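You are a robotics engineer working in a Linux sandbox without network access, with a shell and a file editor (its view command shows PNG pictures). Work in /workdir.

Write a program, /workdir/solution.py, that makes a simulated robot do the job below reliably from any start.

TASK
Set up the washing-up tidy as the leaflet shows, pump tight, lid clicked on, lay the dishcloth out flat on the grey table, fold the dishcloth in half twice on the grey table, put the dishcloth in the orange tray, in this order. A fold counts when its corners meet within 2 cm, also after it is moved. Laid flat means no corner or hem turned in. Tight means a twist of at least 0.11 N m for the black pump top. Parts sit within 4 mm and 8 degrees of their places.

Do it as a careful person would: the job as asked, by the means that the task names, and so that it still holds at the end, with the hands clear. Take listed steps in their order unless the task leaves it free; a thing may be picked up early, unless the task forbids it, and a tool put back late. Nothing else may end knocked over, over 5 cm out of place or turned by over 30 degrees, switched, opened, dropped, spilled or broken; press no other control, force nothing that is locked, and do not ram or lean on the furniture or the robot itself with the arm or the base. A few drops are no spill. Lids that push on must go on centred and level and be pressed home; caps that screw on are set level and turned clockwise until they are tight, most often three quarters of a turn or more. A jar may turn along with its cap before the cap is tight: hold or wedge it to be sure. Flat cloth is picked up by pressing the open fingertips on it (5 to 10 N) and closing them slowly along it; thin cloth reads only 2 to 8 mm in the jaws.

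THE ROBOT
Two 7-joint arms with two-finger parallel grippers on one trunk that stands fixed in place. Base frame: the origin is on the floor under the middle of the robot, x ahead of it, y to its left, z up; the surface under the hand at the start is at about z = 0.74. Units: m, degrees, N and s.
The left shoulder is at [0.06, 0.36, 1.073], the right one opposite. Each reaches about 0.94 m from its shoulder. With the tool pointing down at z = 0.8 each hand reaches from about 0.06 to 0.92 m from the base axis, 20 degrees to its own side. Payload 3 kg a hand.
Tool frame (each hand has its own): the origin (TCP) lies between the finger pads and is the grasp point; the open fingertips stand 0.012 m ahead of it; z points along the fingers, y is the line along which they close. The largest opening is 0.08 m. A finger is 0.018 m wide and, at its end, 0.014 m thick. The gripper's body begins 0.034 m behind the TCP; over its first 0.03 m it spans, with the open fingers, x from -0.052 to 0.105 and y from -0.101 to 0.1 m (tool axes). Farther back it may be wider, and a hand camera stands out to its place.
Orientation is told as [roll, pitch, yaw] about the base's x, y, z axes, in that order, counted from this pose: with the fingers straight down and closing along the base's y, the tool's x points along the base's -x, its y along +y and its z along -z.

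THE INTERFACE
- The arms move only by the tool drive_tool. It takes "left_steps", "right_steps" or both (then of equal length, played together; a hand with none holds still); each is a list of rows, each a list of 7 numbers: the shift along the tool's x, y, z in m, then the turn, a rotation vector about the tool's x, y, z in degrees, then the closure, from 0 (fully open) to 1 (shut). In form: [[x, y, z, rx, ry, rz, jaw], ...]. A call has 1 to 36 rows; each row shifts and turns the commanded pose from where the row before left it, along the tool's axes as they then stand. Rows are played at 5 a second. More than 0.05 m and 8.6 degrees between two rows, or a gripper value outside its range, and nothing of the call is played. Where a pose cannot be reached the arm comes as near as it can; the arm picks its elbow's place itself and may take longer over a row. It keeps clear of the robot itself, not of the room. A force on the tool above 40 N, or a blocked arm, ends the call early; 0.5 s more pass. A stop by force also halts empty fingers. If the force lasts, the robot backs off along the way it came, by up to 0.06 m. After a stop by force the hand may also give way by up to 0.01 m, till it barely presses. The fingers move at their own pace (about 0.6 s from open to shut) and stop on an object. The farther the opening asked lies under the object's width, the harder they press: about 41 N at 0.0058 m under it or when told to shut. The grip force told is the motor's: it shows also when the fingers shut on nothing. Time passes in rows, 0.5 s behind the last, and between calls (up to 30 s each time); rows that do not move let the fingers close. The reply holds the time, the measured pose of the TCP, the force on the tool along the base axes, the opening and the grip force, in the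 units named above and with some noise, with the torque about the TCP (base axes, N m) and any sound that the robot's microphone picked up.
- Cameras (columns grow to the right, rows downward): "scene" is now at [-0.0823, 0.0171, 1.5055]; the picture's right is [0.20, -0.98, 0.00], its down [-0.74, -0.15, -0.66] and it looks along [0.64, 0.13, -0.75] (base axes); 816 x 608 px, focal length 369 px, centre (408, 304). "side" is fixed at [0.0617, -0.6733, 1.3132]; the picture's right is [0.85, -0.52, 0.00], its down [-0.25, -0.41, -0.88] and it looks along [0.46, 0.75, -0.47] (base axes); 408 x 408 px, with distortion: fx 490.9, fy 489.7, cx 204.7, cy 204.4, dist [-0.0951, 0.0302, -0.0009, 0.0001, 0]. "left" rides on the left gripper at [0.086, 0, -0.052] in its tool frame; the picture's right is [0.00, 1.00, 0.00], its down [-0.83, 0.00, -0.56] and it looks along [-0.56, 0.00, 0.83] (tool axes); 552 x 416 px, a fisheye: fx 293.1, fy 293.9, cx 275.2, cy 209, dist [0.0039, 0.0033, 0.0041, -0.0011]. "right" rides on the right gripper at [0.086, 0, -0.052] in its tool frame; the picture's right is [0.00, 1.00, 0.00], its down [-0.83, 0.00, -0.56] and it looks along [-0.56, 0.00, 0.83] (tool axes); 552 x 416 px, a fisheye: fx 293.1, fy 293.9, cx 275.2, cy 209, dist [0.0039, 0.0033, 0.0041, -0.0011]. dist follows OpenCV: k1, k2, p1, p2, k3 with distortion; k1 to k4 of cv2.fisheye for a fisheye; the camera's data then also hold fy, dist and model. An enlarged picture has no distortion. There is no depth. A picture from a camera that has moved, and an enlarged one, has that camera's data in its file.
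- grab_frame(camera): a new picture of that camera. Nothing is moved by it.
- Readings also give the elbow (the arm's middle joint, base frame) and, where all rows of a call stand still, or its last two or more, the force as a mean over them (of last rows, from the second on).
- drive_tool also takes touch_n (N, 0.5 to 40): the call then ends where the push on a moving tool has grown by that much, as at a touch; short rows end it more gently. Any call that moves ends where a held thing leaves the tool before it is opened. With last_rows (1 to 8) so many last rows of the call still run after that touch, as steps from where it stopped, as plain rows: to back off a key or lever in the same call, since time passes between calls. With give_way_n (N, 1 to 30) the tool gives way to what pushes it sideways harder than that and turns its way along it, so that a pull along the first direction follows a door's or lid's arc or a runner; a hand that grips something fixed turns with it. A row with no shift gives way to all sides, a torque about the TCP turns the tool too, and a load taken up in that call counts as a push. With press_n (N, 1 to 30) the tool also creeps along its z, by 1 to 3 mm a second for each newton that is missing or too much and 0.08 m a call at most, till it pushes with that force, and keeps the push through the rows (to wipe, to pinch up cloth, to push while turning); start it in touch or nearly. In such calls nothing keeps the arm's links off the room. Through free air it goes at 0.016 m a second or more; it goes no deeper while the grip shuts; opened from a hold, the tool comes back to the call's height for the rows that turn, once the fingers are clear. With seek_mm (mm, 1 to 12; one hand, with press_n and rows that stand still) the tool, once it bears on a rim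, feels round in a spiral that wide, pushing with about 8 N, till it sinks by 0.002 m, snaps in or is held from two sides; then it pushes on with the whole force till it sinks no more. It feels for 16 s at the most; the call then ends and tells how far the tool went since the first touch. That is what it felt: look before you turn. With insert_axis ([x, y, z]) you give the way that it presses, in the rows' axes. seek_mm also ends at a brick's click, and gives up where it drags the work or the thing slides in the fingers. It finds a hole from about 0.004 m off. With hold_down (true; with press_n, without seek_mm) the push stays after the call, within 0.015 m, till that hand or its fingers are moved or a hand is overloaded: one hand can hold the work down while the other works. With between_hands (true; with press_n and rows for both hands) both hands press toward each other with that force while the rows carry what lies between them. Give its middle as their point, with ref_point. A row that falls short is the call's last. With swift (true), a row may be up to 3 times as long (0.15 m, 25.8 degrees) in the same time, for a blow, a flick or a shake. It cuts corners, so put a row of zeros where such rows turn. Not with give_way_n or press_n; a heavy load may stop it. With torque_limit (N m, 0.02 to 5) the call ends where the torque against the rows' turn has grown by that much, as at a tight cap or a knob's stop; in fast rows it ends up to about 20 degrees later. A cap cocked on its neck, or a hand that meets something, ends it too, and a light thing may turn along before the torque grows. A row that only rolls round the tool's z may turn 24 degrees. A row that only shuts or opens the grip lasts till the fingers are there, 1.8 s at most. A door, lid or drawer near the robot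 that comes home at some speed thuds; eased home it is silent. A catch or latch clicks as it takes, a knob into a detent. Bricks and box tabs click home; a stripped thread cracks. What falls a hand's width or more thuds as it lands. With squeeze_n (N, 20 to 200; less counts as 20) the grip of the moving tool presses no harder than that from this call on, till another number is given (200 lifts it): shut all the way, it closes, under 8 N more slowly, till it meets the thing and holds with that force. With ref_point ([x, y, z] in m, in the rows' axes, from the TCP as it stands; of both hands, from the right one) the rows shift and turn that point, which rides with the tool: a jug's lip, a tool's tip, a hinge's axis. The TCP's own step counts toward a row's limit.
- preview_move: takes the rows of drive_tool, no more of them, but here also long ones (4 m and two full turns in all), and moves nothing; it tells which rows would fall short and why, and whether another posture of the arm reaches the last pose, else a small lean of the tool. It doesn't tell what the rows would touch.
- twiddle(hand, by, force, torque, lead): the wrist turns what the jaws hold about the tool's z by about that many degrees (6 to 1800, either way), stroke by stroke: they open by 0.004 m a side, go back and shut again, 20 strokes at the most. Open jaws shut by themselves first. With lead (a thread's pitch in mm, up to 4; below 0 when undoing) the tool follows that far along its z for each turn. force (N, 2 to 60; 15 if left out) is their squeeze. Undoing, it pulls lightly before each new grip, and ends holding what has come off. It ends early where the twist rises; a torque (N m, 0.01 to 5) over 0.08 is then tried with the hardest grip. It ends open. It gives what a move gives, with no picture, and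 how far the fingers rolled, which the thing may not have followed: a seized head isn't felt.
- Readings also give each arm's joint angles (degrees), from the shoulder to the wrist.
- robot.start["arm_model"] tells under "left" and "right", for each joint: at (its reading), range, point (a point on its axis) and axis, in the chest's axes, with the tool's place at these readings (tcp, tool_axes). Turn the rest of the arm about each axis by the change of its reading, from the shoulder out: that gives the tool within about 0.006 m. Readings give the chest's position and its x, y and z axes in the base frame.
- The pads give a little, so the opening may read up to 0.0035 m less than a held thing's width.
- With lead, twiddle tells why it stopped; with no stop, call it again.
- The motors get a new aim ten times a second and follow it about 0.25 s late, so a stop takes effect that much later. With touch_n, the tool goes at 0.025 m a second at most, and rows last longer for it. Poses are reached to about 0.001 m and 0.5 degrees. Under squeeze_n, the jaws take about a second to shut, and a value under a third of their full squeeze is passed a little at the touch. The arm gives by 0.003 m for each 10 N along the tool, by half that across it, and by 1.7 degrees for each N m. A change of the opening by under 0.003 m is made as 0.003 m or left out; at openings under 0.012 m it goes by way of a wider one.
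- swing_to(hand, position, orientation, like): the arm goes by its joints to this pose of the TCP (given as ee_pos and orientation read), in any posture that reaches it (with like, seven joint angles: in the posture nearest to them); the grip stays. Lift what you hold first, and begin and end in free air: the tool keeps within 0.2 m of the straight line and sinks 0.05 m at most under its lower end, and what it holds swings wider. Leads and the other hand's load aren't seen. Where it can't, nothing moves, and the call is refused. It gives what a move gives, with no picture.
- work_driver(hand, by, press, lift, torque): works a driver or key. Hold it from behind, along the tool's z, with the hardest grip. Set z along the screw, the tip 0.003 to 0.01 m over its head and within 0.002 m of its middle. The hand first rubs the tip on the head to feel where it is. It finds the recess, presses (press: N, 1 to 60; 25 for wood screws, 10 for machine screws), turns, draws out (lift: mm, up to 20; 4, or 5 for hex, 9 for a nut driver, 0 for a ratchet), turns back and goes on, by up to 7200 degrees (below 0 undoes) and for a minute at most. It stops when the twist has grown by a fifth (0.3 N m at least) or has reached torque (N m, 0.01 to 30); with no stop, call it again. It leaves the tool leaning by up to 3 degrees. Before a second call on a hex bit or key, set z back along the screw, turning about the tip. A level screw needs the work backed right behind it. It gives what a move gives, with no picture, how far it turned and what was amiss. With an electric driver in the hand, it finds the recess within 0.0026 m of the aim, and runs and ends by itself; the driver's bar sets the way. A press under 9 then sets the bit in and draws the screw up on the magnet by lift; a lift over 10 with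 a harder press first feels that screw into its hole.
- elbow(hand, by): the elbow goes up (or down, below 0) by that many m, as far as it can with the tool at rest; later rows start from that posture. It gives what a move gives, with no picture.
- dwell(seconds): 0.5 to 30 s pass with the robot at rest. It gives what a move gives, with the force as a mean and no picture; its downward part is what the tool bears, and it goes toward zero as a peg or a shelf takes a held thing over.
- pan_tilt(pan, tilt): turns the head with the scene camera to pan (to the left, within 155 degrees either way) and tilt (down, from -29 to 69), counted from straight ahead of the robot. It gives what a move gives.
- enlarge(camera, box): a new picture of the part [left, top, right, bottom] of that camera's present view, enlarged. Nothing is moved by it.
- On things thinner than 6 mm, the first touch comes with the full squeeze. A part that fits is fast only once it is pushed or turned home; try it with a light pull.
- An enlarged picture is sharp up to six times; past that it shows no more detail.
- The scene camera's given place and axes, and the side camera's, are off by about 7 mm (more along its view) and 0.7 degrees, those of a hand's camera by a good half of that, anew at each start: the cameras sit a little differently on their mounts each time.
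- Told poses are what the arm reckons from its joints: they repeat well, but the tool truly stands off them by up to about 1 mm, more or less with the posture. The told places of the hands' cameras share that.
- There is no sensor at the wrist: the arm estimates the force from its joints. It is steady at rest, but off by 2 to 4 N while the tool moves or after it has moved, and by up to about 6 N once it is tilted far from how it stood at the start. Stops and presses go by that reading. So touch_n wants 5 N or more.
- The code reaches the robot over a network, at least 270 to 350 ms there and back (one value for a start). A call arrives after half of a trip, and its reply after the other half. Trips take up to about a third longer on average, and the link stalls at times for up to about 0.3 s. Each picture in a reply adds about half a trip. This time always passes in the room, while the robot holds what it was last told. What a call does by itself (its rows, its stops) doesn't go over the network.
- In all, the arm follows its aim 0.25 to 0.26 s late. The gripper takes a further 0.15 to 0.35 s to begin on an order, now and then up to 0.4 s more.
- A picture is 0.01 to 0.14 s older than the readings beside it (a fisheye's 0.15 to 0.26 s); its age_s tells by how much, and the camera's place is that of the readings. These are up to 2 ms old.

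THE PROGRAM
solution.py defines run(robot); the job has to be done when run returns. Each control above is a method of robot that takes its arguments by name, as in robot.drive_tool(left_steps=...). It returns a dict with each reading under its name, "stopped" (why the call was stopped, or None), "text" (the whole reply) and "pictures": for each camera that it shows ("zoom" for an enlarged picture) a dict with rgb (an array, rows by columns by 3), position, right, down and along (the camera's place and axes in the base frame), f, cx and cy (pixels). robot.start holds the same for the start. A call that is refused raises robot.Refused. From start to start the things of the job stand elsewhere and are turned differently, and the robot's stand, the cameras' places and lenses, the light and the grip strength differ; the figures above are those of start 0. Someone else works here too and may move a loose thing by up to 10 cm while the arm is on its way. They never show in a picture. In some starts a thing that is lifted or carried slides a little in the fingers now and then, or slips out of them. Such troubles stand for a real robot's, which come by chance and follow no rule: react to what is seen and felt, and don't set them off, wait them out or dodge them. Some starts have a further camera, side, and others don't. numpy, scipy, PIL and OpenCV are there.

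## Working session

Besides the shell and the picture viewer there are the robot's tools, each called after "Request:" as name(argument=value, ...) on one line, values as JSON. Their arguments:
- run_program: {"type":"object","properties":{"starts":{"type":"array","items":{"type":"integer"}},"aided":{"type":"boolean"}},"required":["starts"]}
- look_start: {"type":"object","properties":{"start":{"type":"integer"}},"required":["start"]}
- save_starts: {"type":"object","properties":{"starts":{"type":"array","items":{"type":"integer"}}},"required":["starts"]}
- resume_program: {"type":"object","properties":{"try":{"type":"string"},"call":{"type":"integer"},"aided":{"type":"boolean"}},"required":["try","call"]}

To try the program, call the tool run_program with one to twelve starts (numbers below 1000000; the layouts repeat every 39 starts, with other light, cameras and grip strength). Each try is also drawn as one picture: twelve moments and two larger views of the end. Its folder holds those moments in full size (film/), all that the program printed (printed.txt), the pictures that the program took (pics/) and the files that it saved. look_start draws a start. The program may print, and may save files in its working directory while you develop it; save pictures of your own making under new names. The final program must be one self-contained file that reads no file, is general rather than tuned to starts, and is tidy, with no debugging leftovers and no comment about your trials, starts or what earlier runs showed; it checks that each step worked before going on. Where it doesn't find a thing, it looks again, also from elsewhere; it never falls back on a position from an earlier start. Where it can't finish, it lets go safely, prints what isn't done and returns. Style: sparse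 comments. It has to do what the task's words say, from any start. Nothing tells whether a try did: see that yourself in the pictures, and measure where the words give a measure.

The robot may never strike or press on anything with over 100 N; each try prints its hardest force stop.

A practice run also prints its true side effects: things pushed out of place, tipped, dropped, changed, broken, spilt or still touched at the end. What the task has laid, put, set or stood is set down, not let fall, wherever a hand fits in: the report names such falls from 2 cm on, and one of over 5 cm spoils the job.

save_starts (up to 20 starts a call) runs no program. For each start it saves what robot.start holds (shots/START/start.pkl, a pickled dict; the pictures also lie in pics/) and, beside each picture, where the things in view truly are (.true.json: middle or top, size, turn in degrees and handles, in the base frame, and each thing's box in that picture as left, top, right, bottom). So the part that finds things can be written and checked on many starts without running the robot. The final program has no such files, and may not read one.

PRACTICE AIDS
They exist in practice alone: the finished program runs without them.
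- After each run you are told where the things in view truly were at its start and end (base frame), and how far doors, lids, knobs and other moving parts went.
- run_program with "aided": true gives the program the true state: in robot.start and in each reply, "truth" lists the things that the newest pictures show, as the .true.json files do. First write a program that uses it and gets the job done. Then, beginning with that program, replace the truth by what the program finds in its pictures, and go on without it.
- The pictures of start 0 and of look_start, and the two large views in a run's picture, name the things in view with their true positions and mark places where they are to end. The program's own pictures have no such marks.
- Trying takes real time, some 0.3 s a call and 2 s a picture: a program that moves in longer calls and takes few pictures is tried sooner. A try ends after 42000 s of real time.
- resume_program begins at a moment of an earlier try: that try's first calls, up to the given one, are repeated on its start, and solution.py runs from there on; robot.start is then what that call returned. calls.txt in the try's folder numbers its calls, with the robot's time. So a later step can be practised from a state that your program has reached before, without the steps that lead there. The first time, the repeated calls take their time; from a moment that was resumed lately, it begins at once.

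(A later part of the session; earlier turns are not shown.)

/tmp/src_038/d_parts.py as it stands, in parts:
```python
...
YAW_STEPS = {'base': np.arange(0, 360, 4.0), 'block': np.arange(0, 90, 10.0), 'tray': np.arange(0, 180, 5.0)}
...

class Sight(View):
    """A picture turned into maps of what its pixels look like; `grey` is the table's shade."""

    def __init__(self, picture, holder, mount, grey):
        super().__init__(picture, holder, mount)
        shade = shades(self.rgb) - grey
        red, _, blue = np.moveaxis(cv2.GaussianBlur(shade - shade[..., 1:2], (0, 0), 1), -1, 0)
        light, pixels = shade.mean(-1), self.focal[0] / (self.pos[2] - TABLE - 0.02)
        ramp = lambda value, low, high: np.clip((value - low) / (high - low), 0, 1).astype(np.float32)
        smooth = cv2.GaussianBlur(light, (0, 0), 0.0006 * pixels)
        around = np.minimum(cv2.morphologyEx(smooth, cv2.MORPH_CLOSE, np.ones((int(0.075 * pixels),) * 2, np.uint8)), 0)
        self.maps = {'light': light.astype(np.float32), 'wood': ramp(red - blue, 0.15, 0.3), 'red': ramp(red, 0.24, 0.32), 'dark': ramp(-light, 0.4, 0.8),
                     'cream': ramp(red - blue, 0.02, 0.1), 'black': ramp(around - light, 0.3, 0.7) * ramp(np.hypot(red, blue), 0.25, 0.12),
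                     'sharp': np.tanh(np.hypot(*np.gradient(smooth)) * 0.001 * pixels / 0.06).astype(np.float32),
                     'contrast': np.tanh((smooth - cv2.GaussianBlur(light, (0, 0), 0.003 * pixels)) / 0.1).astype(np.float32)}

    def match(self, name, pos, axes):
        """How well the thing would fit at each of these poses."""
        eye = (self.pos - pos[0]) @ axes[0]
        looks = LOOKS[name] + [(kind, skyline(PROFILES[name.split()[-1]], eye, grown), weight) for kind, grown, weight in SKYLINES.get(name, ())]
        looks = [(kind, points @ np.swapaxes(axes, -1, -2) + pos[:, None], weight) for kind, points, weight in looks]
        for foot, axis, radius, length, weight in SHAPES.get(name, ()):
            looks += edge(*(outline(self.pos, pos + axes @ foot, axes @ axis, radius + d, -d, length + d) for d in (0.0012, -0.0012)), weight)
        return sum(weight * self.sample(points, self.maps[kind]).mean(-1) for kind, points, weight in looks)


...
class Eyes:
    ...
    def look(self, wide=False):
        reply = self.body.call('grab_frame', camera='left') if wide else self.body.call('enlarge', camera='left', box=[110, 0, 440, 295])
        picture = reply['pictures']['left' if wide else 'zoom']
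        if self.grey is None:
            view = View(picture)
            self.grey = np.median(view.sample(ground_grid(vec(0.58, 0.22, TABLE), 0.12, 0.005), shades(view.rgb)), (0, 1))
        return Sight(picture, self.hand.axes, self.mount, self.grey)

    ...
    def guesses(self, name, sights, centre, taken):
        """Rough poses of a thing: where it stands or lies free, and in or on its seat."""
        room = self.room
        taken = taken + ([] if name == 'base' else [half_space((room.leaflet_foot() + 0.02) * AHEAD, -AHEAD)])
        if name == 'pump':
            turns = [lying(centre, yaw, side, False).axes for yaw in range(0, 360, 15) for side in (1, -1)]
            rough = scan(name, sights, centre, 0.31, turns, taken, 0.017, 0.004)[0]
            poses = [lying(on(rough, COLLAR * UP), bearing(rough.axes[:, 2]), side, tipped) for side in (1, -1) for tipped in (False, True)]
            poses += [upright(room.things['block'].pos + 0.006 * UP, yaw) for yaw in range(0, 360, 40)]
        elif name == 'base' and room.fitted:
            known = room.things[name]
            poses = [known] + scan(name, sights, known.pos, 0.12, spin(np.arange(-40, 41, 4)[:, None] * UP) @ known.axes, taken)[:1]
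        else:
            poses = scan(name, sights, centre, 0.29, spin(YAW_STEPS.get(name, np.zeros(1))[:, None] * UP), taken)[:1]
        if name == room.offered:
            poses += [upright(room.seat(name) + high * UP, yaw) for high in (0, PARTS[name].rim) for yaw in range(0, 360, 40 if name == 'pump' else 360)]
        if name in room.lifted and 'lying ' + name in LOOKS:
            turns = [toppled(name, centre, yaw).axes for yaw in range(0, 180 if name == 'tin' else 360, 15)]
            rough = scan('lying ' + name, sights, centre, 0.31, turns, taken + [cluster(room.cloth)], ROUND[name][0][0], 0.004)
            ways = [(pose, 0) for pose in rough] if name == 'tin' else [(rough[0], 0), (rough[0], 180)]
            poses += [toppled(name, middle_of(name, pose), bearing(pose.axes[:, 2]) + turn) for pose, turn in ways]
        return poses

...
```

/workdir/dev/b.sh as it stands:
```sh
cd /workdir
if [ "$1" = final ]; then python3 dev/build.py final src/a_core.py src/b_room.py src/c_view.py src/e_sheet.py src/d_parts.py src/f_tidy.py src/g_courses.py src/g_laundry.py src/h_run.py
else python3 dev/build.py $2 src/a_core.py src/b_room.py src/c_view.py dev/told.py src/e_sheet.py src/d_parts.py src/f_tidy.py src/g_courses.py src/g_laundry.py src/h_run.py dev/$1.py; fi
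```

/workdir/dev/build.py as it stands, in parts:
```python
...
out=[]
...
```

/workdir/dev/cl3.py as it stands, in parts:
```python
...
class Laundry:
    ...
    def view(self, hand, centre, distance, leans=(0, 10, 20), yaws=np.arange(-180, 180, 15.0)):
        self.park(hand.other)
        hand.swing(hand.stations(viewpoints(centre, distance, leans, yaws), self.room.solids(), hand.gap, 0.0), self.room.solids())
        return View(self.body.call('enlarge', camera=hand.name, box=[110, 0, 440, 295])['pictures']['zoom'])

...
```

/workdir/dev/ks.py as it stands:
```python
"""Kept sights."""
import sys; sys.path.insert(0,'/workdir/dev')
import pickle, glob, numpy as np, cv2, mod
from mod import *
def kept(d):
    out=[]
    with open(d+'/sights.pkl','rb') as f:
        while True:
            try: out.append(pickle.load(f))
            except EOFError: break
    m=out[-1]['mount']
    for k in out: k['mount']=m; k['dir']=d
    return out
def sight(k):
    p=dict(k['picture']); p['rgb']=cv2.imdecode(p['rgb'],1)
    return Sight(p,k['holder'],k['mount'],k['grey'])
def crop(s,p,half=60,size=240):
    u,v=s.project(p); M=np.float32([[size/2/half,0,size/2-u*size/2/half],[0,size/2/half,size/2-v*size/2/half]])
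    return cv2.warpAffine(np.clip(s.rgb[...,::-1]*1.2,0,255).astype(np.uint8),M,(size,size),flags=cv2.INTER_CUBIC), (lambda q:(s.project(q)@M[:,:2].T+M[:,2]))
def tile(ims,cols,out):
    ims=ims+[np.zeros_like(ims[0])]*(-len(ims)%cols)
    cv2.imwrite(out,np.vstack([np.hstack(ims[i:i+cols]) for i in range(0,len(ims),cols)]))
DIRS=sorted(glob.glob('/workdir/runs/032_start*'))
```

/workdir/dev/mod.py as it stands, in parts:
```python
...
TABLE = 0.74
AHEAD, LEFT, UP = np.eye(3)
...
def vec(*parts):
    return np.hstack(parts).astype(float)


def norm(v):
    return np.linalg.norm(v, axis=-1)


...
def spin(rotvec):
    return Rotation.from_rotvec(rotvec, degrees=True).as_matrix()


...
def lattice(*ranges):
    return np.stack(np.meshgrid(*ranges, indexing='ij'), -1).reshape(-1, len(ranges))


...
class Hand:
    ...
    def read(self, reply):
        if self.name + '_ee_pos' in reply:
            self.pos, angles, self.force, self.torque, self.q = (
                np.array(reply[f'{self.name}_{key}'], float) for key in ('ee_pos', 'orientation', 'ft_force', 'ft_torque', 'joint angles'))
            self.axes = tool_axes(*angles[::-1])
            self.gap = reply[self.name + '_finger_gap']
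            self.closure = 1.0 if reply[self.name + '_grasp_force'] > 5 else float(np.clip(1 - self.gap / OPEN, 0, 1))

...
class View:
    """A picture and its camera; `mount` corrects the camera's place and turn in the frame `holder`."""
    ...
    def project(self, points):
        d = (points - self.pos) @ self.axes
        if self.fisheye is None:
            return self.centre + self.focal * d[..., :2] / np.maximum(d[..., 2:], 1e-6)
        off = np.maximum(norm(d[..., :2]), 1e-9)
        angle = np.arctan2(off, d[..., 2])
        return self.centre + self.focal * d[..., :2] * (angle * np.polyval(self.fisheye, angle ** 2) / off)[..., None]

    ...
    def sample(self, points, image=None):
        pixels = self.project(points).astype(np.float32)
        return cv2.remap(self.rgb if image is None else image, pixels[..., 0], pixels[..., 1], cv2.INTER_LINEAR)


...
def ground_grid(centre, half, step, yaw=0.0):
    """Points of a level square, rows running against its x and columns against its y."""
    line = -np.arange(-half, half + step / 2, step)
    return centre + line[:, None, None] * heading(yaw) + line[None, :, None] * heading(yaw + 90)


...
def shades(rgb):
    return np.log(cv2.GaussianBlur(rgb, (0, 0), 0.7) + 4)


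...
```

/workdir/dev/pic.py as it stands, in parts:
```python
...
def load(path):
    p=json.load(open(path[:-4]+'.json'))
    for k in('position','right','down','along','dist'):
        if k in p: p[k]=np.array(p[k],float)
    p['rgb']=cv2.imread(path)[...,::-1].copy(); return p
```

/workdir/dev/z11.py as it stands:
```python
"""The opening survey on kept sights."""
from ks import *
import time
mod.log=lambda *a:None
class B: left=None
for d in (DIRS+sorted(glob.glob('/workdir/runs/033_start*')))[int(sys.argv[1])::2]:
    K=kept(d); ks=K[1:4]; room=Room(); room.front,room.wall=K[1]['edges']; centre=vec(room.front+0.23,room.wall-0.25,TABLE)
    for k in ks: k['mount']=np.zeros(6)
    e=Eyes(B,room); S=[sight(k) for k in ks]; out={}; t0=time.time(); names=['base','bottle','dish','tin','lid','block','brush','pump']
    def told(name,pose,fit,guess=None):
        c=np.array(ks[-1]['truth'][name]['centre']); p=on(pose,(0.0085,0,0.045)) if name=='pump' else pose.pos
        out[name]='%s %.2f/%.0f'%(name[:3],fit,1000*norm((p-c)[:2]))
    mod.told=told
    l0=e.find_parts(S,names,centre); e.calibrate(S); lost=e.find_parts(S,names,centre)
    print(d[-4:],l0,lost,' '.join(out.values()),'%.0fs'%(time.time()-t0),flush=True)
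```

View /tmp/a.png

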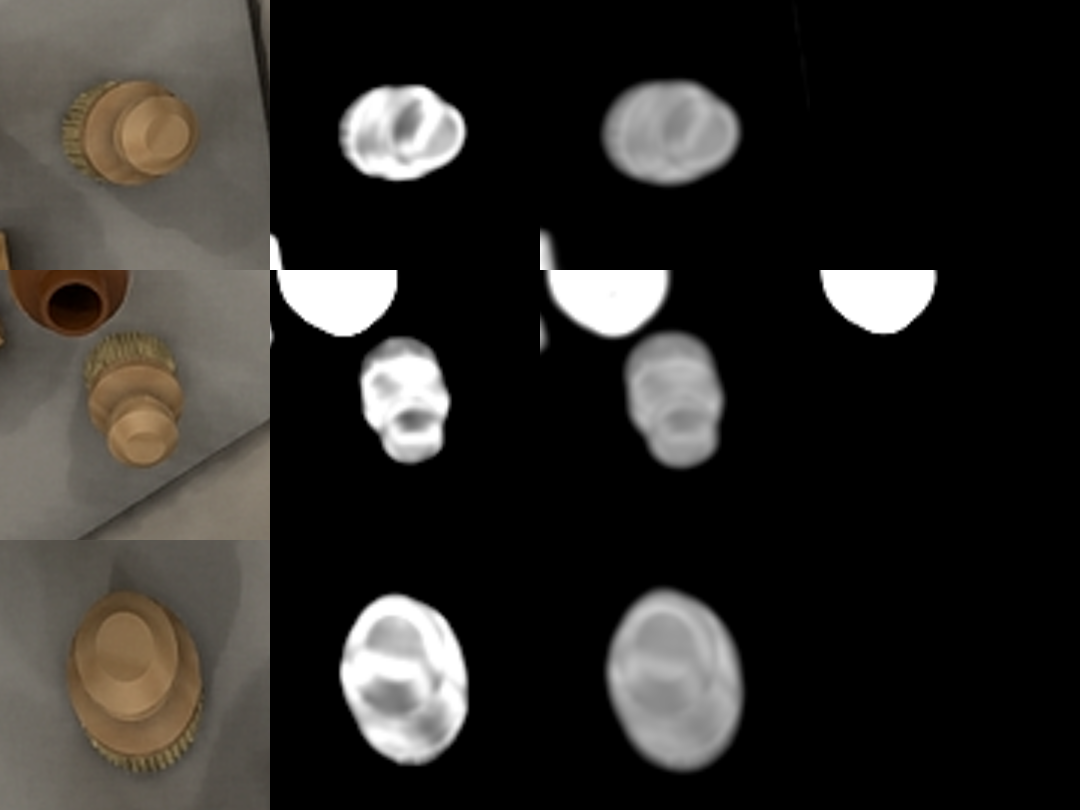

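```bash
cd /workdir/dev; cat > z15.py <<'E'
from ks import *
for d in sorted(glob.glob('/workdir/runs/038_start*'))+sorted(glob.glob('/workdir/runs/035_start*')):
    K=kept(d); front,wall=K[1]['edges']; g=K[0]['grey']; out=[]
    for k in K[:4]+K[-2:]:
        p=dict(k['picture']); p['rgb']=cv2.imdecode(p['rgb'],1); v=View(p,k['holder'],k['mount'])
        P=lattice(front+np.arange(0.03,0.4,0.005),wall-np.arange(0.04,0.6,0.005),[TABLE])[None]
        px=v.project(P)[0]; ok=(px.min(1)>5)&((v.rgb.shape[1::-1]-px).min(1)>5)
        s=v.sample(P,shades(v.rgb))[0][ok]-g
        out.append('%5.2f %5.2f %5.2f|'%(np.median(s[:,0]-s[:,2]),np.median(s[:,0]-s[:,1]),np.median(s.mean(1))) if ok.any() else '-')
    print(d[-4:],np.round(np.exp(g)-4),*out)
E
python3 z15.py; cat > z16.py <<'E'
from ks import *
K=kept('/workdir/runs/038_start174')
tile([cv2.resize(sight(k).rgb[...,::-1].astype(np.uint8),(600,536)) for k in K[:3]],3,'/tmp/a.png')
E
python3 z16.py
```

```text
t157 [97. 96. 93.] -0.03 -0.03 -0.08| -0.03 -0.03 -0.01| -0.03 -0.03 -0.11| -0.03 -0.03 -0.06| -0.04 -0.03  0.10| -0.04 -0.03  0.18|
t158 [107. 103. 103.] -0.02 -0.02 -0.12| -0.02 -0.02 -0.13| -0.02 -0.02 -0.14| -0.02 -0.02 -0.07| -0.03 -0.03  0.06| -0.03 -0.02  0.07|
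t159 [135. 135. 129.] -0.00 -0.00 -0.09| -0.00 -0.00 -0.11|  0.00 -0.00 -0.04| -0.00 -0.00 -0.13| -0.02 -0.01  0.03| -0.01 -0.00  0.03|
t161 [120. 115. 109.] -0.03 -0.02 -0.11| -0.03 -0.02 -0.23| -0.03 -0.02 -0.28| -0.03 -0.02 -0.31| -0.04 -0.03 -0.01| -0.04 -0.03 -0.07|
t162 [109. 109. 107.] -0.03 -0.02 -0.05| -0.03 -0.02 -0.11| -0.03 -0.02 -0.16| -0.03 -0.02 -0.09| -0.04 -0.03  0.01| -0.03 -0.02  0.01|
t164 [152. 133. 114.] -0.04 -0.03 -0.10| -0.04 -0.03 -0.10| -0.04 -0.03 -0.20| -0.04 -0.03 -0.09| -0.07 -0.04 -0.03| -0.06 -0.04  0.05|
t166 [88. 88. 78.] -0.04 -0.00  0.08| -0.04 -0.00  0.10| -0.04  0.00  0.06| -0.04 -0.00  0.02| -0.05 -0.01  0.36| -0.05 -0.00  0.32|
t167 [112. 108. 102.] -0.04 -0.03 -0.09| -0.04 -0.03 -0.04| -0.04 -0.03 -0.17| -0.04 -0.03 -0.06| -0.06 -0.04  0.21| -0.06 -0.04  0.13|
t168 [132. 124. 115.] -0.02 -0.02 -0.11| -0.03 -0.02 -0.15| -0.02 -0.02 -0.33| -0.03 -0.02 -0.28| -0.03 -0.03 -0.26| -0.04 -0.03 -0.22|
t171 [107. 104. 102.] -0.01 -0.01 -0.06| -0.01 -0.01 -0.04| -0.01 -0.01 -0.04| -0.01 -0.01 -0.04| -0.01 -0.01  0.06| -0.01 -0.01  0.06|
t173 [ 96. 108. 112.] -0.01 -0.01 -0.08| -0.01 -0.01 -0.11| -0.01 -0.01 -0.08| -0.01 -0.01 -0.05| -0.02 -0.01  0.03| -0.02 -0.01  0.03|
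t174 [84. 77. 60.] -0.21 -0.04  0.19| -0.21 -0.04  0.28| -0.21 -0.04  0.25| -0.21 -0.04  0.23| -0.21 -0.04  0.11| -0.21 -0.04  0.16|
1053 [114. 111. 110.] -0.01 -0.01 -0.13| -0.01 -0.01 -0.25| -0.01 -0.01 -0.25| -0.01 -0.01 -0.23| -0.03 -0.02 -0.01| -0.03 -0.02 -0.03|
1054 [115. 113. 113.] -0.03 -0.03 -0.07| -0.03 -0.03 -0.15| -0.03 -0.03 -0.13| -0.03 -0.03 -0.13| -0.04 -0.03  0.06| -0.03 -0.03  0.05|
1055 [161. 154. 141.] -0.03 -0.02 -0.11| -0.03 -0.02 -0.06| -0.02 -0.02 -0.13| -0.03 -0.02 -0.06| -0.04 -0.03  0.08| -0.04 -0.03  0.12|
1056 [120. 117. 114.] -0.01 -0.01 -0.09| -0.01 -0.01 -0.08| -0.01 -0.01 -0.15| -0.01 -0.01 -0.03| -0.02 -0.02 -0.18| -0.03 -0.11 -0.06|
1057 [124. 119. 108.]  0.00 -0.00 -0.15|  0.00 -0.00 -0.26|  0.00  0.00 -0.25|  0.00 -0.00 -0.30| -0.01 -0.01 -0.14| -0.01 -0.00 -0.07|
1058 [110. 109. 104.] -0.04 -0.03 -0.10| -0.04 -0.03 -0.07| -0.03 -0.03 -0.08| -0.04 -0.03 -0.17| -0.05 -0.03 -0.04| -0.05 -0.03  0.00|
1059 [125. 116. 107.] -0.04 -0.03 -0.05| -0.04 -0.03 -0.13| -0.03 -0.03 -0.09| -0.04 -0.03 -0.11| -0.05 -0.03  0.03| -0.04 -0.03  0.04|
1060 [102.  96.  89.]  0.00 -0.00 -0.13|  0.00 -0.00 -0.19|  0.00 -0.00 -0.15| -0.00 -0.00 -0.03| -0.01 -0.01 -0.03| -0.01 -0.01  0.02|
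1061 [109. 104.  99.] -0.04 -0.03 -0.09| -0.04 -0.03 -0.13| -0.04 -0.03 -0.11| -0.04 -0.03 -0.08| -0.06 -0.04  0.13| -0.06 -0.04  0.12|
1062 [118. 117. 114.] -0.01 -0.01 -0.07| -0.01 -0.01 -0.06| -0.01 -0.01 -0.13| -0.01 -0.01 -0.11| -0.02 -0.01  0.08| -0.02 -0.01 -0.02|
1063 [84. 84. 82.] -0.05 -0.01  0.05| -0.05 -0.01  0.10| -0.04 -0.01  0.08| -0.05 -0.01  0.10| -0.06 -0.01  0.33| -0.05 -0.01  0.29|
1064 [117. 110. 103.] -0.04 -0.03 -0.07| -0.04 -0.03 -0.09| -0.04 -0.02 -0.14| -0.04 -0.03 -0.15| -0.05 -0.03 -0.09| -0.05 -0.03 -0.10|
```

View /tmp/a.png

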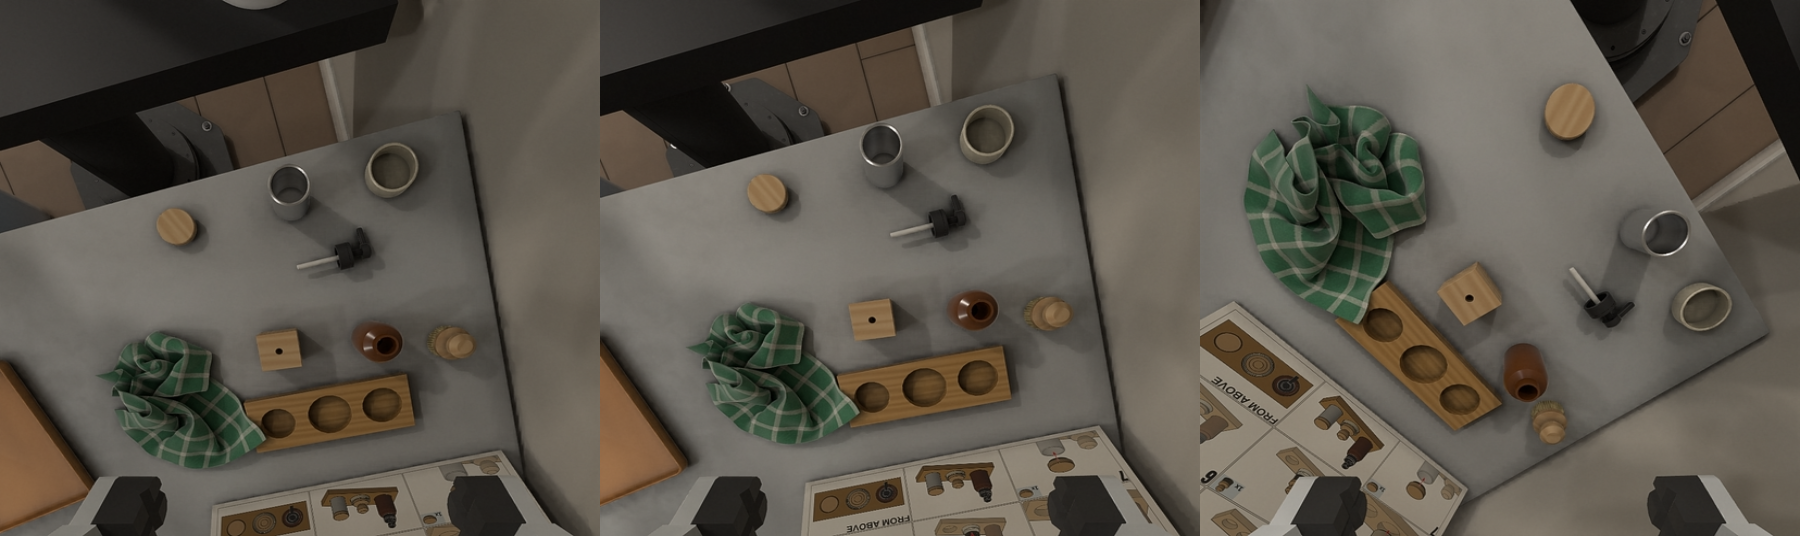

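```bash
cd /workdir; python3 - <<'E'
import re
p='src/d_parts.py'; s=open(p).read()
s=s.replace('''class Sight(View):
''','''def table_shade(view):
    """The shade of the pixels that have the commonest tint."""
    samples = view.sample(ground_grid(vec(0.58, 0.22, TABLE), 0.14, 0.007), shades(view.rgb)).reshape(-1, 3)
    tints = samples - samples[:, 1:2]
    alike = norm(tints[:, None] - tints) < 0.03
    return np.median(samples[alike[alike.sum(1).argmax()]], 0)


class Sight(View):
''')
s=s.replace('''            view = View(picture)
            self.grey = np.median(view.sample(ground_grid(vec(0.58, 0.22, TABLE), 0.12, 0.005), shades(view.rgb)), (0, 1))
''','''            self.grey = table_shade(View(picture))
''')
open(p,'w').write(s)
E
sh dev/b.sh r_mix mod; cd dev; cat > z15.py <<'E'
from ks import *
R=[]
for d in sorted(glob.glob('/workdir/runs/03[2-8]_start*/sights.pkl')):
    d=d[:-11]
    with open(d+'/sights.pkl','rb') as f: k=pickle.load(f)
    p=dict(k['picture']); p['rgb']=cv2.imdecode(p['rgb'],1); g=table_shade(View(p)); e=k['grey']-g
    R.append((e[0]-e[2],e[0]-e[1],e.mean()))
R=np.array(R); print(np.round(np.percentile(R,[0,10,25,50,75,90,100],axis=0).T,3))
E
python3 z15.py
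```

```text
[[ 0.002  0.006  0.013  0.027  0.037  0.05   0.206]
 [-0.001  0.003  0.007  0.018  0.027  0.031  0.043]
 [-0.273 -0.087 -0.041 -0.027 -0.017 -0.011 -0.001]]
```

```bash
cd /workdir; python3 - <<'E'
p='src/d_parts.py'; s=open(p).read()
s=s.replace("'wood': ramp(red - blue, 0.15, 0.3), 'red': ramp(red, 0.24, 0.32)","'wood': ramp(red - blue, 0.17, 0.32), 'red': ramp(red, 0.255, 0.335)")
s=s.replace("'cream': ramp(red - blue, 0.02, 0.1)","'cream': ramp(red - blue, 0.04, 0.12)")
open(p,'w').write(s)
p='dev/ks.py'; s=open(p).read()
s=s.replace("    for k in out: k['mount']=m; k['dir']=d\n","    p=dict(out[0]['picture']); p['rgb']=cv2.imdecode(p['rgb'],1); g=table_shade(View(p))\n    for k in out: k['mount']=m; k['dir']=d; k['grey']=g\n")
open(p,'w').write(s)
E
sh dev/b.sh r_mix mod; cd dev; sed -i "s#for d in (DIRS+sorted(glob.glob('/workdir/runs/033_start\*')))#for d in sorted(glob.glob('/workdir/runs/03[2-8]_start*/'))#; s/print(d\[-4:\]/print(d[-5:-1]/" z11.py; (OMP_NUM_THREADS=1 timeout 560 python3 z11.py 0 > /tmp/o0 2>&1 & OMP_NUM_THREADS=1 timeout 560 python3 z11.py 1 > /tmp/o1 2>&1; wait); cat /tmp/o0 /tmp/o1
```

```text
t156 [] [] bas 2.23/1 bot 1.81/1 dis 2.32/1 tin 2.35/1 lid 2.14/1 blo 2.36/1 bru 1.41/1 pum 2.04/1 22s
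t158 [] [] bas 2.09/1 bot 1.79/1 dis 2.23/1 tin 2.13/1 lid 2.10/2 blo 2.26/1 bru 1.30/2 pum 2.01/2 21s
t161 [] [] bas 1.98/1 bot 1.76/1 dis 2.09/1 tin 1.71/1 lid 1.96/1 blo 2.34/0 bru 1.44/1 pum 1.87/2 22s
t163 [] [] bas 2.12/0 bot 1.84/0 dis 2.24/1 tin 2.27/1 lid 2.18/1 blo 2.43/1 bru 1.42/1 pum 1.94/2 25s
t166 ['dish', 'tin', 'lid', 'brush'] [] bas 2.00/1 bot 1.77/1 dis 2.05/2 tin 1.97/2 lid 1.94/1 blo 1.84/0 bru 1.39/1 pum 1.77/2 33s
t168 [] [] bas 2.10/1 bot 1.80/2 dis 2.08/1 tin 2.29/1 lid 2.18/1 blo 2.15/2 bru 1.34/1 pum 1.78/2 33s
2028 [] [] bas 2.21/1 bot 1.77/0 dis 2.32/1 tin 2.32/1 lid 2.20/1 blo 2.34/1 bru 1.42/0 pum 2.06/1 23s
2030 ['tin', 'brush'] [] bas 2.15/1 bot 1.81/1 dis 2.33/1 tin 2.18/1 lid 2.19/1 blo 2.29/1 bru 1.38/1 pum 2.10/1 23s
2032 ['tin', 'brush'] [] bas 2.13/2 bot 1.84/2 dis 2.24/2 tin 1.97/1 lid 2.08/1 blo 2.43/0 bru 1.43/2 pum 1.99/2 25s
2034 ['bottle', 'dish', 'tin'] [] bas 2.08/0 bot 1.18/2 dis 2.11/1 tin 1.80/1 lid 2.24/1 blo 2.23/0 bru 1.40/1 pum 1.90/1 32s
2036 ['dish', 'tin', 'brush'] [] bas 1.92/0 bot 1.64/1 dis 1.89/0 tin 1.78/1 lid 1.94/0 blo 2.28/0 bru 1.29/1 pum 1.88/2 31s
2038 ['dish', 'tin', 'brush'] [] bas 2.03/1 bot 1.78/1 dis 2.05/2 tin 1.95/2 lid 2.01/1 blo 1.89/1 bru 1.41/1 pum 1.73/1 30s
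2067 [] [] bas 2.15/1 bot 1.74/1 dis 2.24/1 tin 2.25/1 lid 2.09/1 blo 2.27/2 bru 1.40/1 pum 2.00/1 27s
2069 [] [] bas 1.99/2 bot 1.74/2 dis 2.09/2 tin 2.01/2 lid 2.02/1 blo 2.20/2 bru 1.29/1 pum 2.00/1 30s
2071 ['dish', 'tin', 'lid', 'brush'] [] bas 1.94/2 bot 1.74/2 dis 2.08/1 tin 1.82/2 lid 1.98/1 blo 2.25/1 bru 1.37/1 pum 1.89/1 29s
2073 ['bottle', 'tin', 'brush'] [] bas 2.12/1 bot 1.30/3 dis 2.21/1 tin 1.83/2 lid 2.27/1 blo 2.20/1 bru 1.36/2 pum 1.93/2 33s
2075 ['base', 'bottle', 'dish', 'tin', 'lid', 'brush', 'pump'] [] bas 2.03/1 bot 1.76/0 dis 2.03/1 tin 1.96/1 lid 2.00/1 blo 2.32/0 bru 1.29/1 pum 1.98/0 36s
2077 ['dish', 'tin', 'brush'] [] bas 2.19/2 bot 1.87/1 dis 2.30/1 tin 2.17/1 lid 2.09/1 blo 1.91/2 bru 1.44/1 pum 1.81/1 25s
1053 [] [] bas 2.08/2 bot 1.73/2 dis 2.17/1 tin 2.16/1 lid 2.06/1 blo 2.24/1 bru 1.38/1 pum 1.97/1 23s
1055 [] [] bas 2.11/0 bot 1.77/1 dis 2.22/1 tin 2.18/1 lid 2.07/2 blo 2.23/1 bru 1.20/3 pum 2.00/2 23s
t157 [] [] bas 2.23/1 bot 1.87/2 dis 2.34/2 tin 2.29/2 lid 2.00/1 blo 2.41/2 bru 1.29/4 pum 1.94/1 21s
t159 ['tin'] [] bas 1.85/1 bot 1.52/1 dis 1.74/1 tin 1.62/2 lid 1.83/2 blo 2.18/2 bru 1.33/2 pum 1.71/1 21s
t162 ['tin'] [] bas 2.11/1 bot 1.23/1 dis 2.12/0 tin 1.82/0 lid 2.20/0 blo 2.17/0 bru 1.38/1 pum 1.91/1 23s
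t164 ['dish', 'tin', 'brush'] [] bas 2.20/1 bot 1.87/1 dis 2.24/2 tin 2.00/1 lid 2.20/2 blo 2.56/0 bru 1.34/0 pum 2.04/2 28s
t167 ['dish', 'lid', 'brush'] [] bas 2.22/1 bot 1.84/1 dis 2.37/1 tin 2.37/1 lid 1.95/1 blo 2.43/1 bru 1.51/1 pum 2.04/1 26s
t170 ['dish', 'tin', 'brush'] [] bas 2.13/2 bot 1.79/1 dis 2.14/2 tin 2.22/1 lid 2.13/1 blo 2.44/1 bru 1.32/0 pum 2.05/1 27s
2029 [] [] bas 2.08/1 bot 1.78/1 dis 2.15/0 tin 2.15/2 lid 1.86/1 blo 2.27/1 bru 1.21/2 pum 1.88/1 23s
2031 ['base', 'dish', 'tin', 'lid', 'brush', 'pump'] [] bas 1.96/0 bot 1.67/0 dis 1.93/0 tin 1.74/1 lid 1.96/0 blo 2.24/1 bru 1.36/0 pum 1.81/1 23s
2033 ['tin'] [] bas 2.10/1 bot 1.83/1 dis 2.27/2 tin 1.80/2 lid 2.06/1 blo 2.41/1 bru 1.44/1 pum 1.96/1 23s
2035 ['dish', 'tin', 'lid', 'brush', 'pump'] [] bas 2.13/1 bot 1.83/2 dis 2.23/1 tin 2.07/2 lid 2.20/2 blo 2.40/2 bru 1.46/2 pum 1.96/1 27s
2037 ['base', 'dish', 'tin', 'lid', 'brush'] [] bas 1.83/0 bot 1.68/1 dis 1.86/1 tin 1.77/1 lid 1.96/1 blo 2.00/1 bru 1.24/2 pum 1.59/1 31s
2040 ['base', 'dish', 'tin', 'lid', 'brush'] [] bas 2.03/1 bot 1.71/1 dis 2.08/0 tin 2.17/1 lid 2.21/1 blo 2.18/1 bru 1.38/1 pum 1.83/1 27s
2068 ['base', 'dish', 'tin', 'lid', 'brush'] [] bas 2.14/2 bot 1.80/2 dis 2.29/2 tin 2.24/1 lid 1.84/1 blo 2.41/1 bru 1.24/1 pum 1.91/1 29s
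2070 ['dish', 'tin', 'lid', 'brush'] [] bas 1.95/0 bot 1.73/1 dis 1.75/2 tin 1.88/2 lid 1.96/1 blo 2.23/1 bru 1.33/1 pum 1.81/1 29s
2072 ['tin'] [] bas 2.20/0 bot 1.84/0 dis 2.37/1 tin 1.93/1 lid 2.14/1 blo 2.46/1 bru 1.53/1 pum 2.02/1 31s
2074 [] [] bas 2.21/1 bot 1.86/1 dis 2.36/1 tin 2.33/1 lid 2.23/1 blo 2.52/0 bru 1.47/1 pum 1.97/1 39s
2076 ['dish', 'tin', 'brush'] [] bas 2.04/1 bot 1.76/1 dis 2.20/1 tin 2.06/1 lid 2.16/1 blo 2.15/1 bru 1.26/1 pum 1.74/1 37s
2079 [] [] bas 2.20/1 bot 1.90/1 dis 2.23/0 tin 2.35/0 lid 2.28/1 blo 2.20/0 bru 1.34/1 pum 1.87/0 28s
1054 [] [] bas 2.12/1 bot 1.80/2 dis 2.23/2 tin 2.17/3 lid 1.92/2 blo 2.33/1 bru 1.26/3 pum 1.83/2 23s
1056 ['tin'] [] bas 2.08/2 bot 1.77/1 dis 2.06/1 tin 1.99/1 lid 2.07/1 blo 2.32/1 bru 1.42/2 pum 1.92/2 23s
```

```bash
cd /workdir; python3 - <<'E'
p='src/d_parts.py'; s=open(p).read()
s=s.replace("spin(YAW_STEPS.get(name, np.zeros(1))[:, None] * UP), taken)[:1]","spin(YAW_STEPS.get(name, np.zeros(1))[:, None] * UP), taken)[:2]")
open(p,'w').write(s)
E
sh dev/b.sh r_mix mod; cd dev; sed -i "s#03\[2-8\]_start\*/#038_start*/#" z11.py; (OMP_NUM_THREADS=1 timeout 560 python3 z11.py 0 > /tmp/o0 2>&1 & OMP_NUM_THREADS=1 timeout 560 python3 z11.py 1 > /tmp/o1 2>&1; wait); cat /tmp/o0 /tmp/o1
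```

```text
t157 [] [] bas 2.24/1 bot 1.86/2 dis 2.34/2 tin 2.30/2 lid 2.01/1 blo 2.40/2 bru 1.29/4 pum 1.94/1 26s
t159 ['dish', 'tin'] [] bas 1.85/1 bot 1.54/1 dis 1.75/1 tin 1.65/1 lid 1.86/2 blo 2.18/2 bru 1.33/2 pum 1.73/1 26s
t162 ['tin'] [] bas 2.12/1 bot 1.24/1 dis 2.12/0 tin 1.81/1 lid 2.22/0 blo 2.16/1 bru 1.38/1 pum 1.91/1 26s
t166 ['dish', 'tin', 'brush'] [] bas 2.00/1 bot 1.77/1 dis 2.05/2 tin 1.97/2 lid 1.95/2 blo 1.85/0 bru 1.40/1 pum 1.79/1 26s
t168 [] [] bas 2.11/1 bot 1.83/1 dis 2.08/1 tin 2.26/1 lid 2.23/1 blo 2.14/2 bru 1.35/1 pum 1.78/2 26s
t173 [] [] bas 1.88/1 bot 1.72/0 dis 1.97/2 tin 1.43/2 lid 1.96/1 blo 2.16/1 bru 1.33/1 pum 1.82/2 26s
t158 [] [] bas 2.08/1 bot 1.78/1 dis 2.22/0 tin 2.11/1 lid 2.09/2 blo 2.26/1 bru 1.29/2 pum 1.98/2 26s
t161 [] [] bas 2.02/1 bot 1.75/1 dis 2.11/1 tin 1.73/1 lid 1.98/1 blo 2.34/0 bru 1.43/1 pum 1.89/1 26s
t164 ['dish', 'tin', 'brush'] [] bas 2.21/1 bot 1.86/1 dis 2.23/2 tin 2.01/1 lid 2.21/2 blo 2.56/1 bru 1.34/0 pum 2.06/2 26s
t167 ['dish', 'tin', 'lid', 'brush'] [] bas 2.24/1 bot 1.84/1 dis 2.39/1 tin 2.38/1 lid 1.94/2 blo 2.45/0 bru 1.52/1 pum 2.05/0 26s
t171 ['bottle', 'tin', 'lid', 'brush'] [] bas 2.11/1 bot 1.79/0 dis 2.34/2 tin 1.96/1 lid 2.19/1 blo 1.78/2 bru 1.53/1 pum 1.79/0 27s
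t174 [] [] bas 2.02/1 bot 1.85/0 dis 2.40/1 tin 2.09/1 lid 1.97/1 blo 2.40/1 bru 1.35/1 pum 1.80/1 26s
```

```bash
cd /workdir; grep -n -E "TROUBLE|FAILED|PLAN pump|short by|gap |SEE.*pump|SEE.*bottle" runs/038_start171/log.txt | head -40 | cut -c1-220; ls runs/038_start171 runs/038_start171/pics | head -60
```

```text
13:   SEEN bottle fit 0.99 at [0.6706 0.2055 0.74  ] yaw 0 err [-6.4 -3.5] true yaw 122 tilt 0 foot 0.740
19:   SEEN pump fit 1.07 at [0.5394 0.3603 0.746 ] yaw 175 err [-0.1 -0.9] true yaw -72 tilt 0 foot 0.746
23:   SEEN bottle fit 1.79 at [0.6767 0.2087 0.74  ] yaw 0 err [-0.3 -0.3] true yaw 122 tilt 0 foot 0.740
29:   SEEN pump fit 1.79 at [0.5393 0.3648 0.746 ] yaw -162 err [0.2 0.2] true yaw -72 tilt 0 foot 0.746
43:   SEEN bottle fit 1.64 at [0.6767 0.2105 0.74  ] yaw 0 moved [0.1 1.7] err [-0.3  1.5] true yaw 122 tilt 0 foot 0.740
47:   gap 0.0488
49:TROUBLE the bottle has slipped
63:   SEEN bottle fit 1.39 at [0.6991 0.248  0.765 ] yaw 61 err [-25.9 -45. ] true yaw 151 tilt 90 foot 0.730
69:   SEEN pump fit 1.79 at [0.5389 0.3649 0.746 ] yaw -162 err [-0.2  0.3] true yaw -72 tilt 0 foot 0.746
74:   SEEN bottle fit 0.89 at [0.695  0.2393 0.765 ] yaw 61 moved [-4.1 -8.7] err [-30.  -53.7] true yaw 151 tilt 90 foot 0.730
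78:   gap 0.0484
85:   short by 0.0000
98:   SEEN bottle fit 1.23 at [0.3455 0.0734 0.765 ] yaw 31 err [-46.5 -29.6] true yaw 121 tilt 90 foot 0.731
104:   SEEN pump fit 1.82 at [0.539  0.3649 0.746 ] yaw -162 err [-0.1  0.3] true yaw -72 tilt 0 foot 0.746
111:   SEEN bottle fit 1.26 at [0.3497 0.0774 0.765 ] yaw 31 moved [4.2 4. ] err [-42.3 -25.6] true yaw 121 tilt 90 foot 0.731
115:   gap 0.0491
121:   short by -0.0008
134:   SEEN bottle fit 1.54 at [0.38   0.0966 0.74  ] yaw 0 err [-1.  -1.4] true yaw -61 tilt 0 foot 0.740
140:   SEEN pump fit 1.80 at [0.5392 0.3651 0.746 ] yaw -161 err [0.1 0.4] true yaw -72 tilt 0 foot 0.746
147:   SEEN bottle fit 1.75 at [0.3815 0.0971 0.74  ] yaw 0 moved [1.4 0.5] err [ 0.5 -0.9] true yaw -61 tilt 0 foot 0.740
151:   gap 0.048
156:   SEEN bottle well fit 0.73 at [0.6615 0.3517 0.74  ] yaw 0 moved [-0.1 -0.2] err [-0.2 -0.4] true yaw 93 tilt 0 foot 0.740
160:   short by 0.0045
165:   SEEN bottle fit 1.76 at [0.6622 0.3521 0.746 ] yaw 30 moved [ 0.5 -0.1] err [1.2 0.1] true yaw -35 tilt 0 foot 0.746
166:PLAN pump 1.8 0.0 0.066 room 0.0042 0.0407
171:   SEEN pump fit 1.21 at [0.5388 0.3634 0.746 ] yaw -165 moved [-0.4 -1.7] err [-0.4 -0.8] true yaw -72 tilt 0 foot 0.746
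175:   gap 0.0331
179:   SEEN bottle fit 1.67 at [0.6619 0.3514 0.746 ] yaw 30 moved [ 0.2 -0.8] err [ 0.9 -0.6] true yaw -35 tilt 0 foot 0.746
183:   short by 0.0064
214:TROUBLE the pump does not go into its place
219:   short by 0.0493
237:   SEEN pump fit 1.58 at [0.5373 0.4401 0.757 ] yaw -41 err [-0.5 -0.3] true yaw -130 tilt 90 foot 0.734
238:TROUBLE the pump cannot be reached
256:   SEEN pump fit 1.59 at [0.5374 0.4399 0.757 ] yaw -41 err [-0.4 -0.5] true yaw -130 tilt 90 foot 0.734
257:TROUBLE the pump cannot be reached
275:   SEEN pump fit 1.59 at [0.5375 0.4402 0.757 ] yaw -41 err [-0.3 -0.3] true yaw -130 tilt 90 foot 0.734
276:TROUBLE the pump cannot be reached
294:   SEEN pump fit 1.58 at [0.5373 0.4399 0.757 ] yaw -40 err [-0.4 -0.3] true yaw -130 tilt 90 foot 0.734
295:TROUBLE the pump cannot be reached
313:   SEEN pump fit 1.57 at [0.5375 0.4398 0.757 ] yaw -40 err [-0.2 -0.4] true yaw -130 tilt 90 foot 0.734
runs/038_start171:
calls.txt
film
film.png
log.txt
pics
printed.txt
rec.pkl
sights.pkl
solution.py
top01.jpg

runs/038_start171/pics:
000_left.json
000_left.png
000_right.json
000_right.png
000_scene.json
000_scene.png
000_side.json
000_side.png
004_zoom.json
004_zoom.png
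006_zoom.json
006_zoom.png
009_zoom.json
009_zoom.png
012_zoom.json
012_zoom.png
015_zoom.json
015_zoom.png
017_zoom.json
017_zoom.png
022_left.json
022_left.png
035_zoom.json
035_zoom.png
037_zoom.json
037_zoom.png
040_zoom.json
040_zoom.png
046_left.json
046_left.png
062_zoom.json
062_zoom.png
064_zoom.json
064_zoom.png
067_zoom.json
067_zoom.png
072_left.json
072_left.png
087_zoom.json
087_zoom.png
090_zoom.json
090_zoom.png
092_zoom.json
092_zoom.png
097_left.json
097_left.png
104_left.json
```

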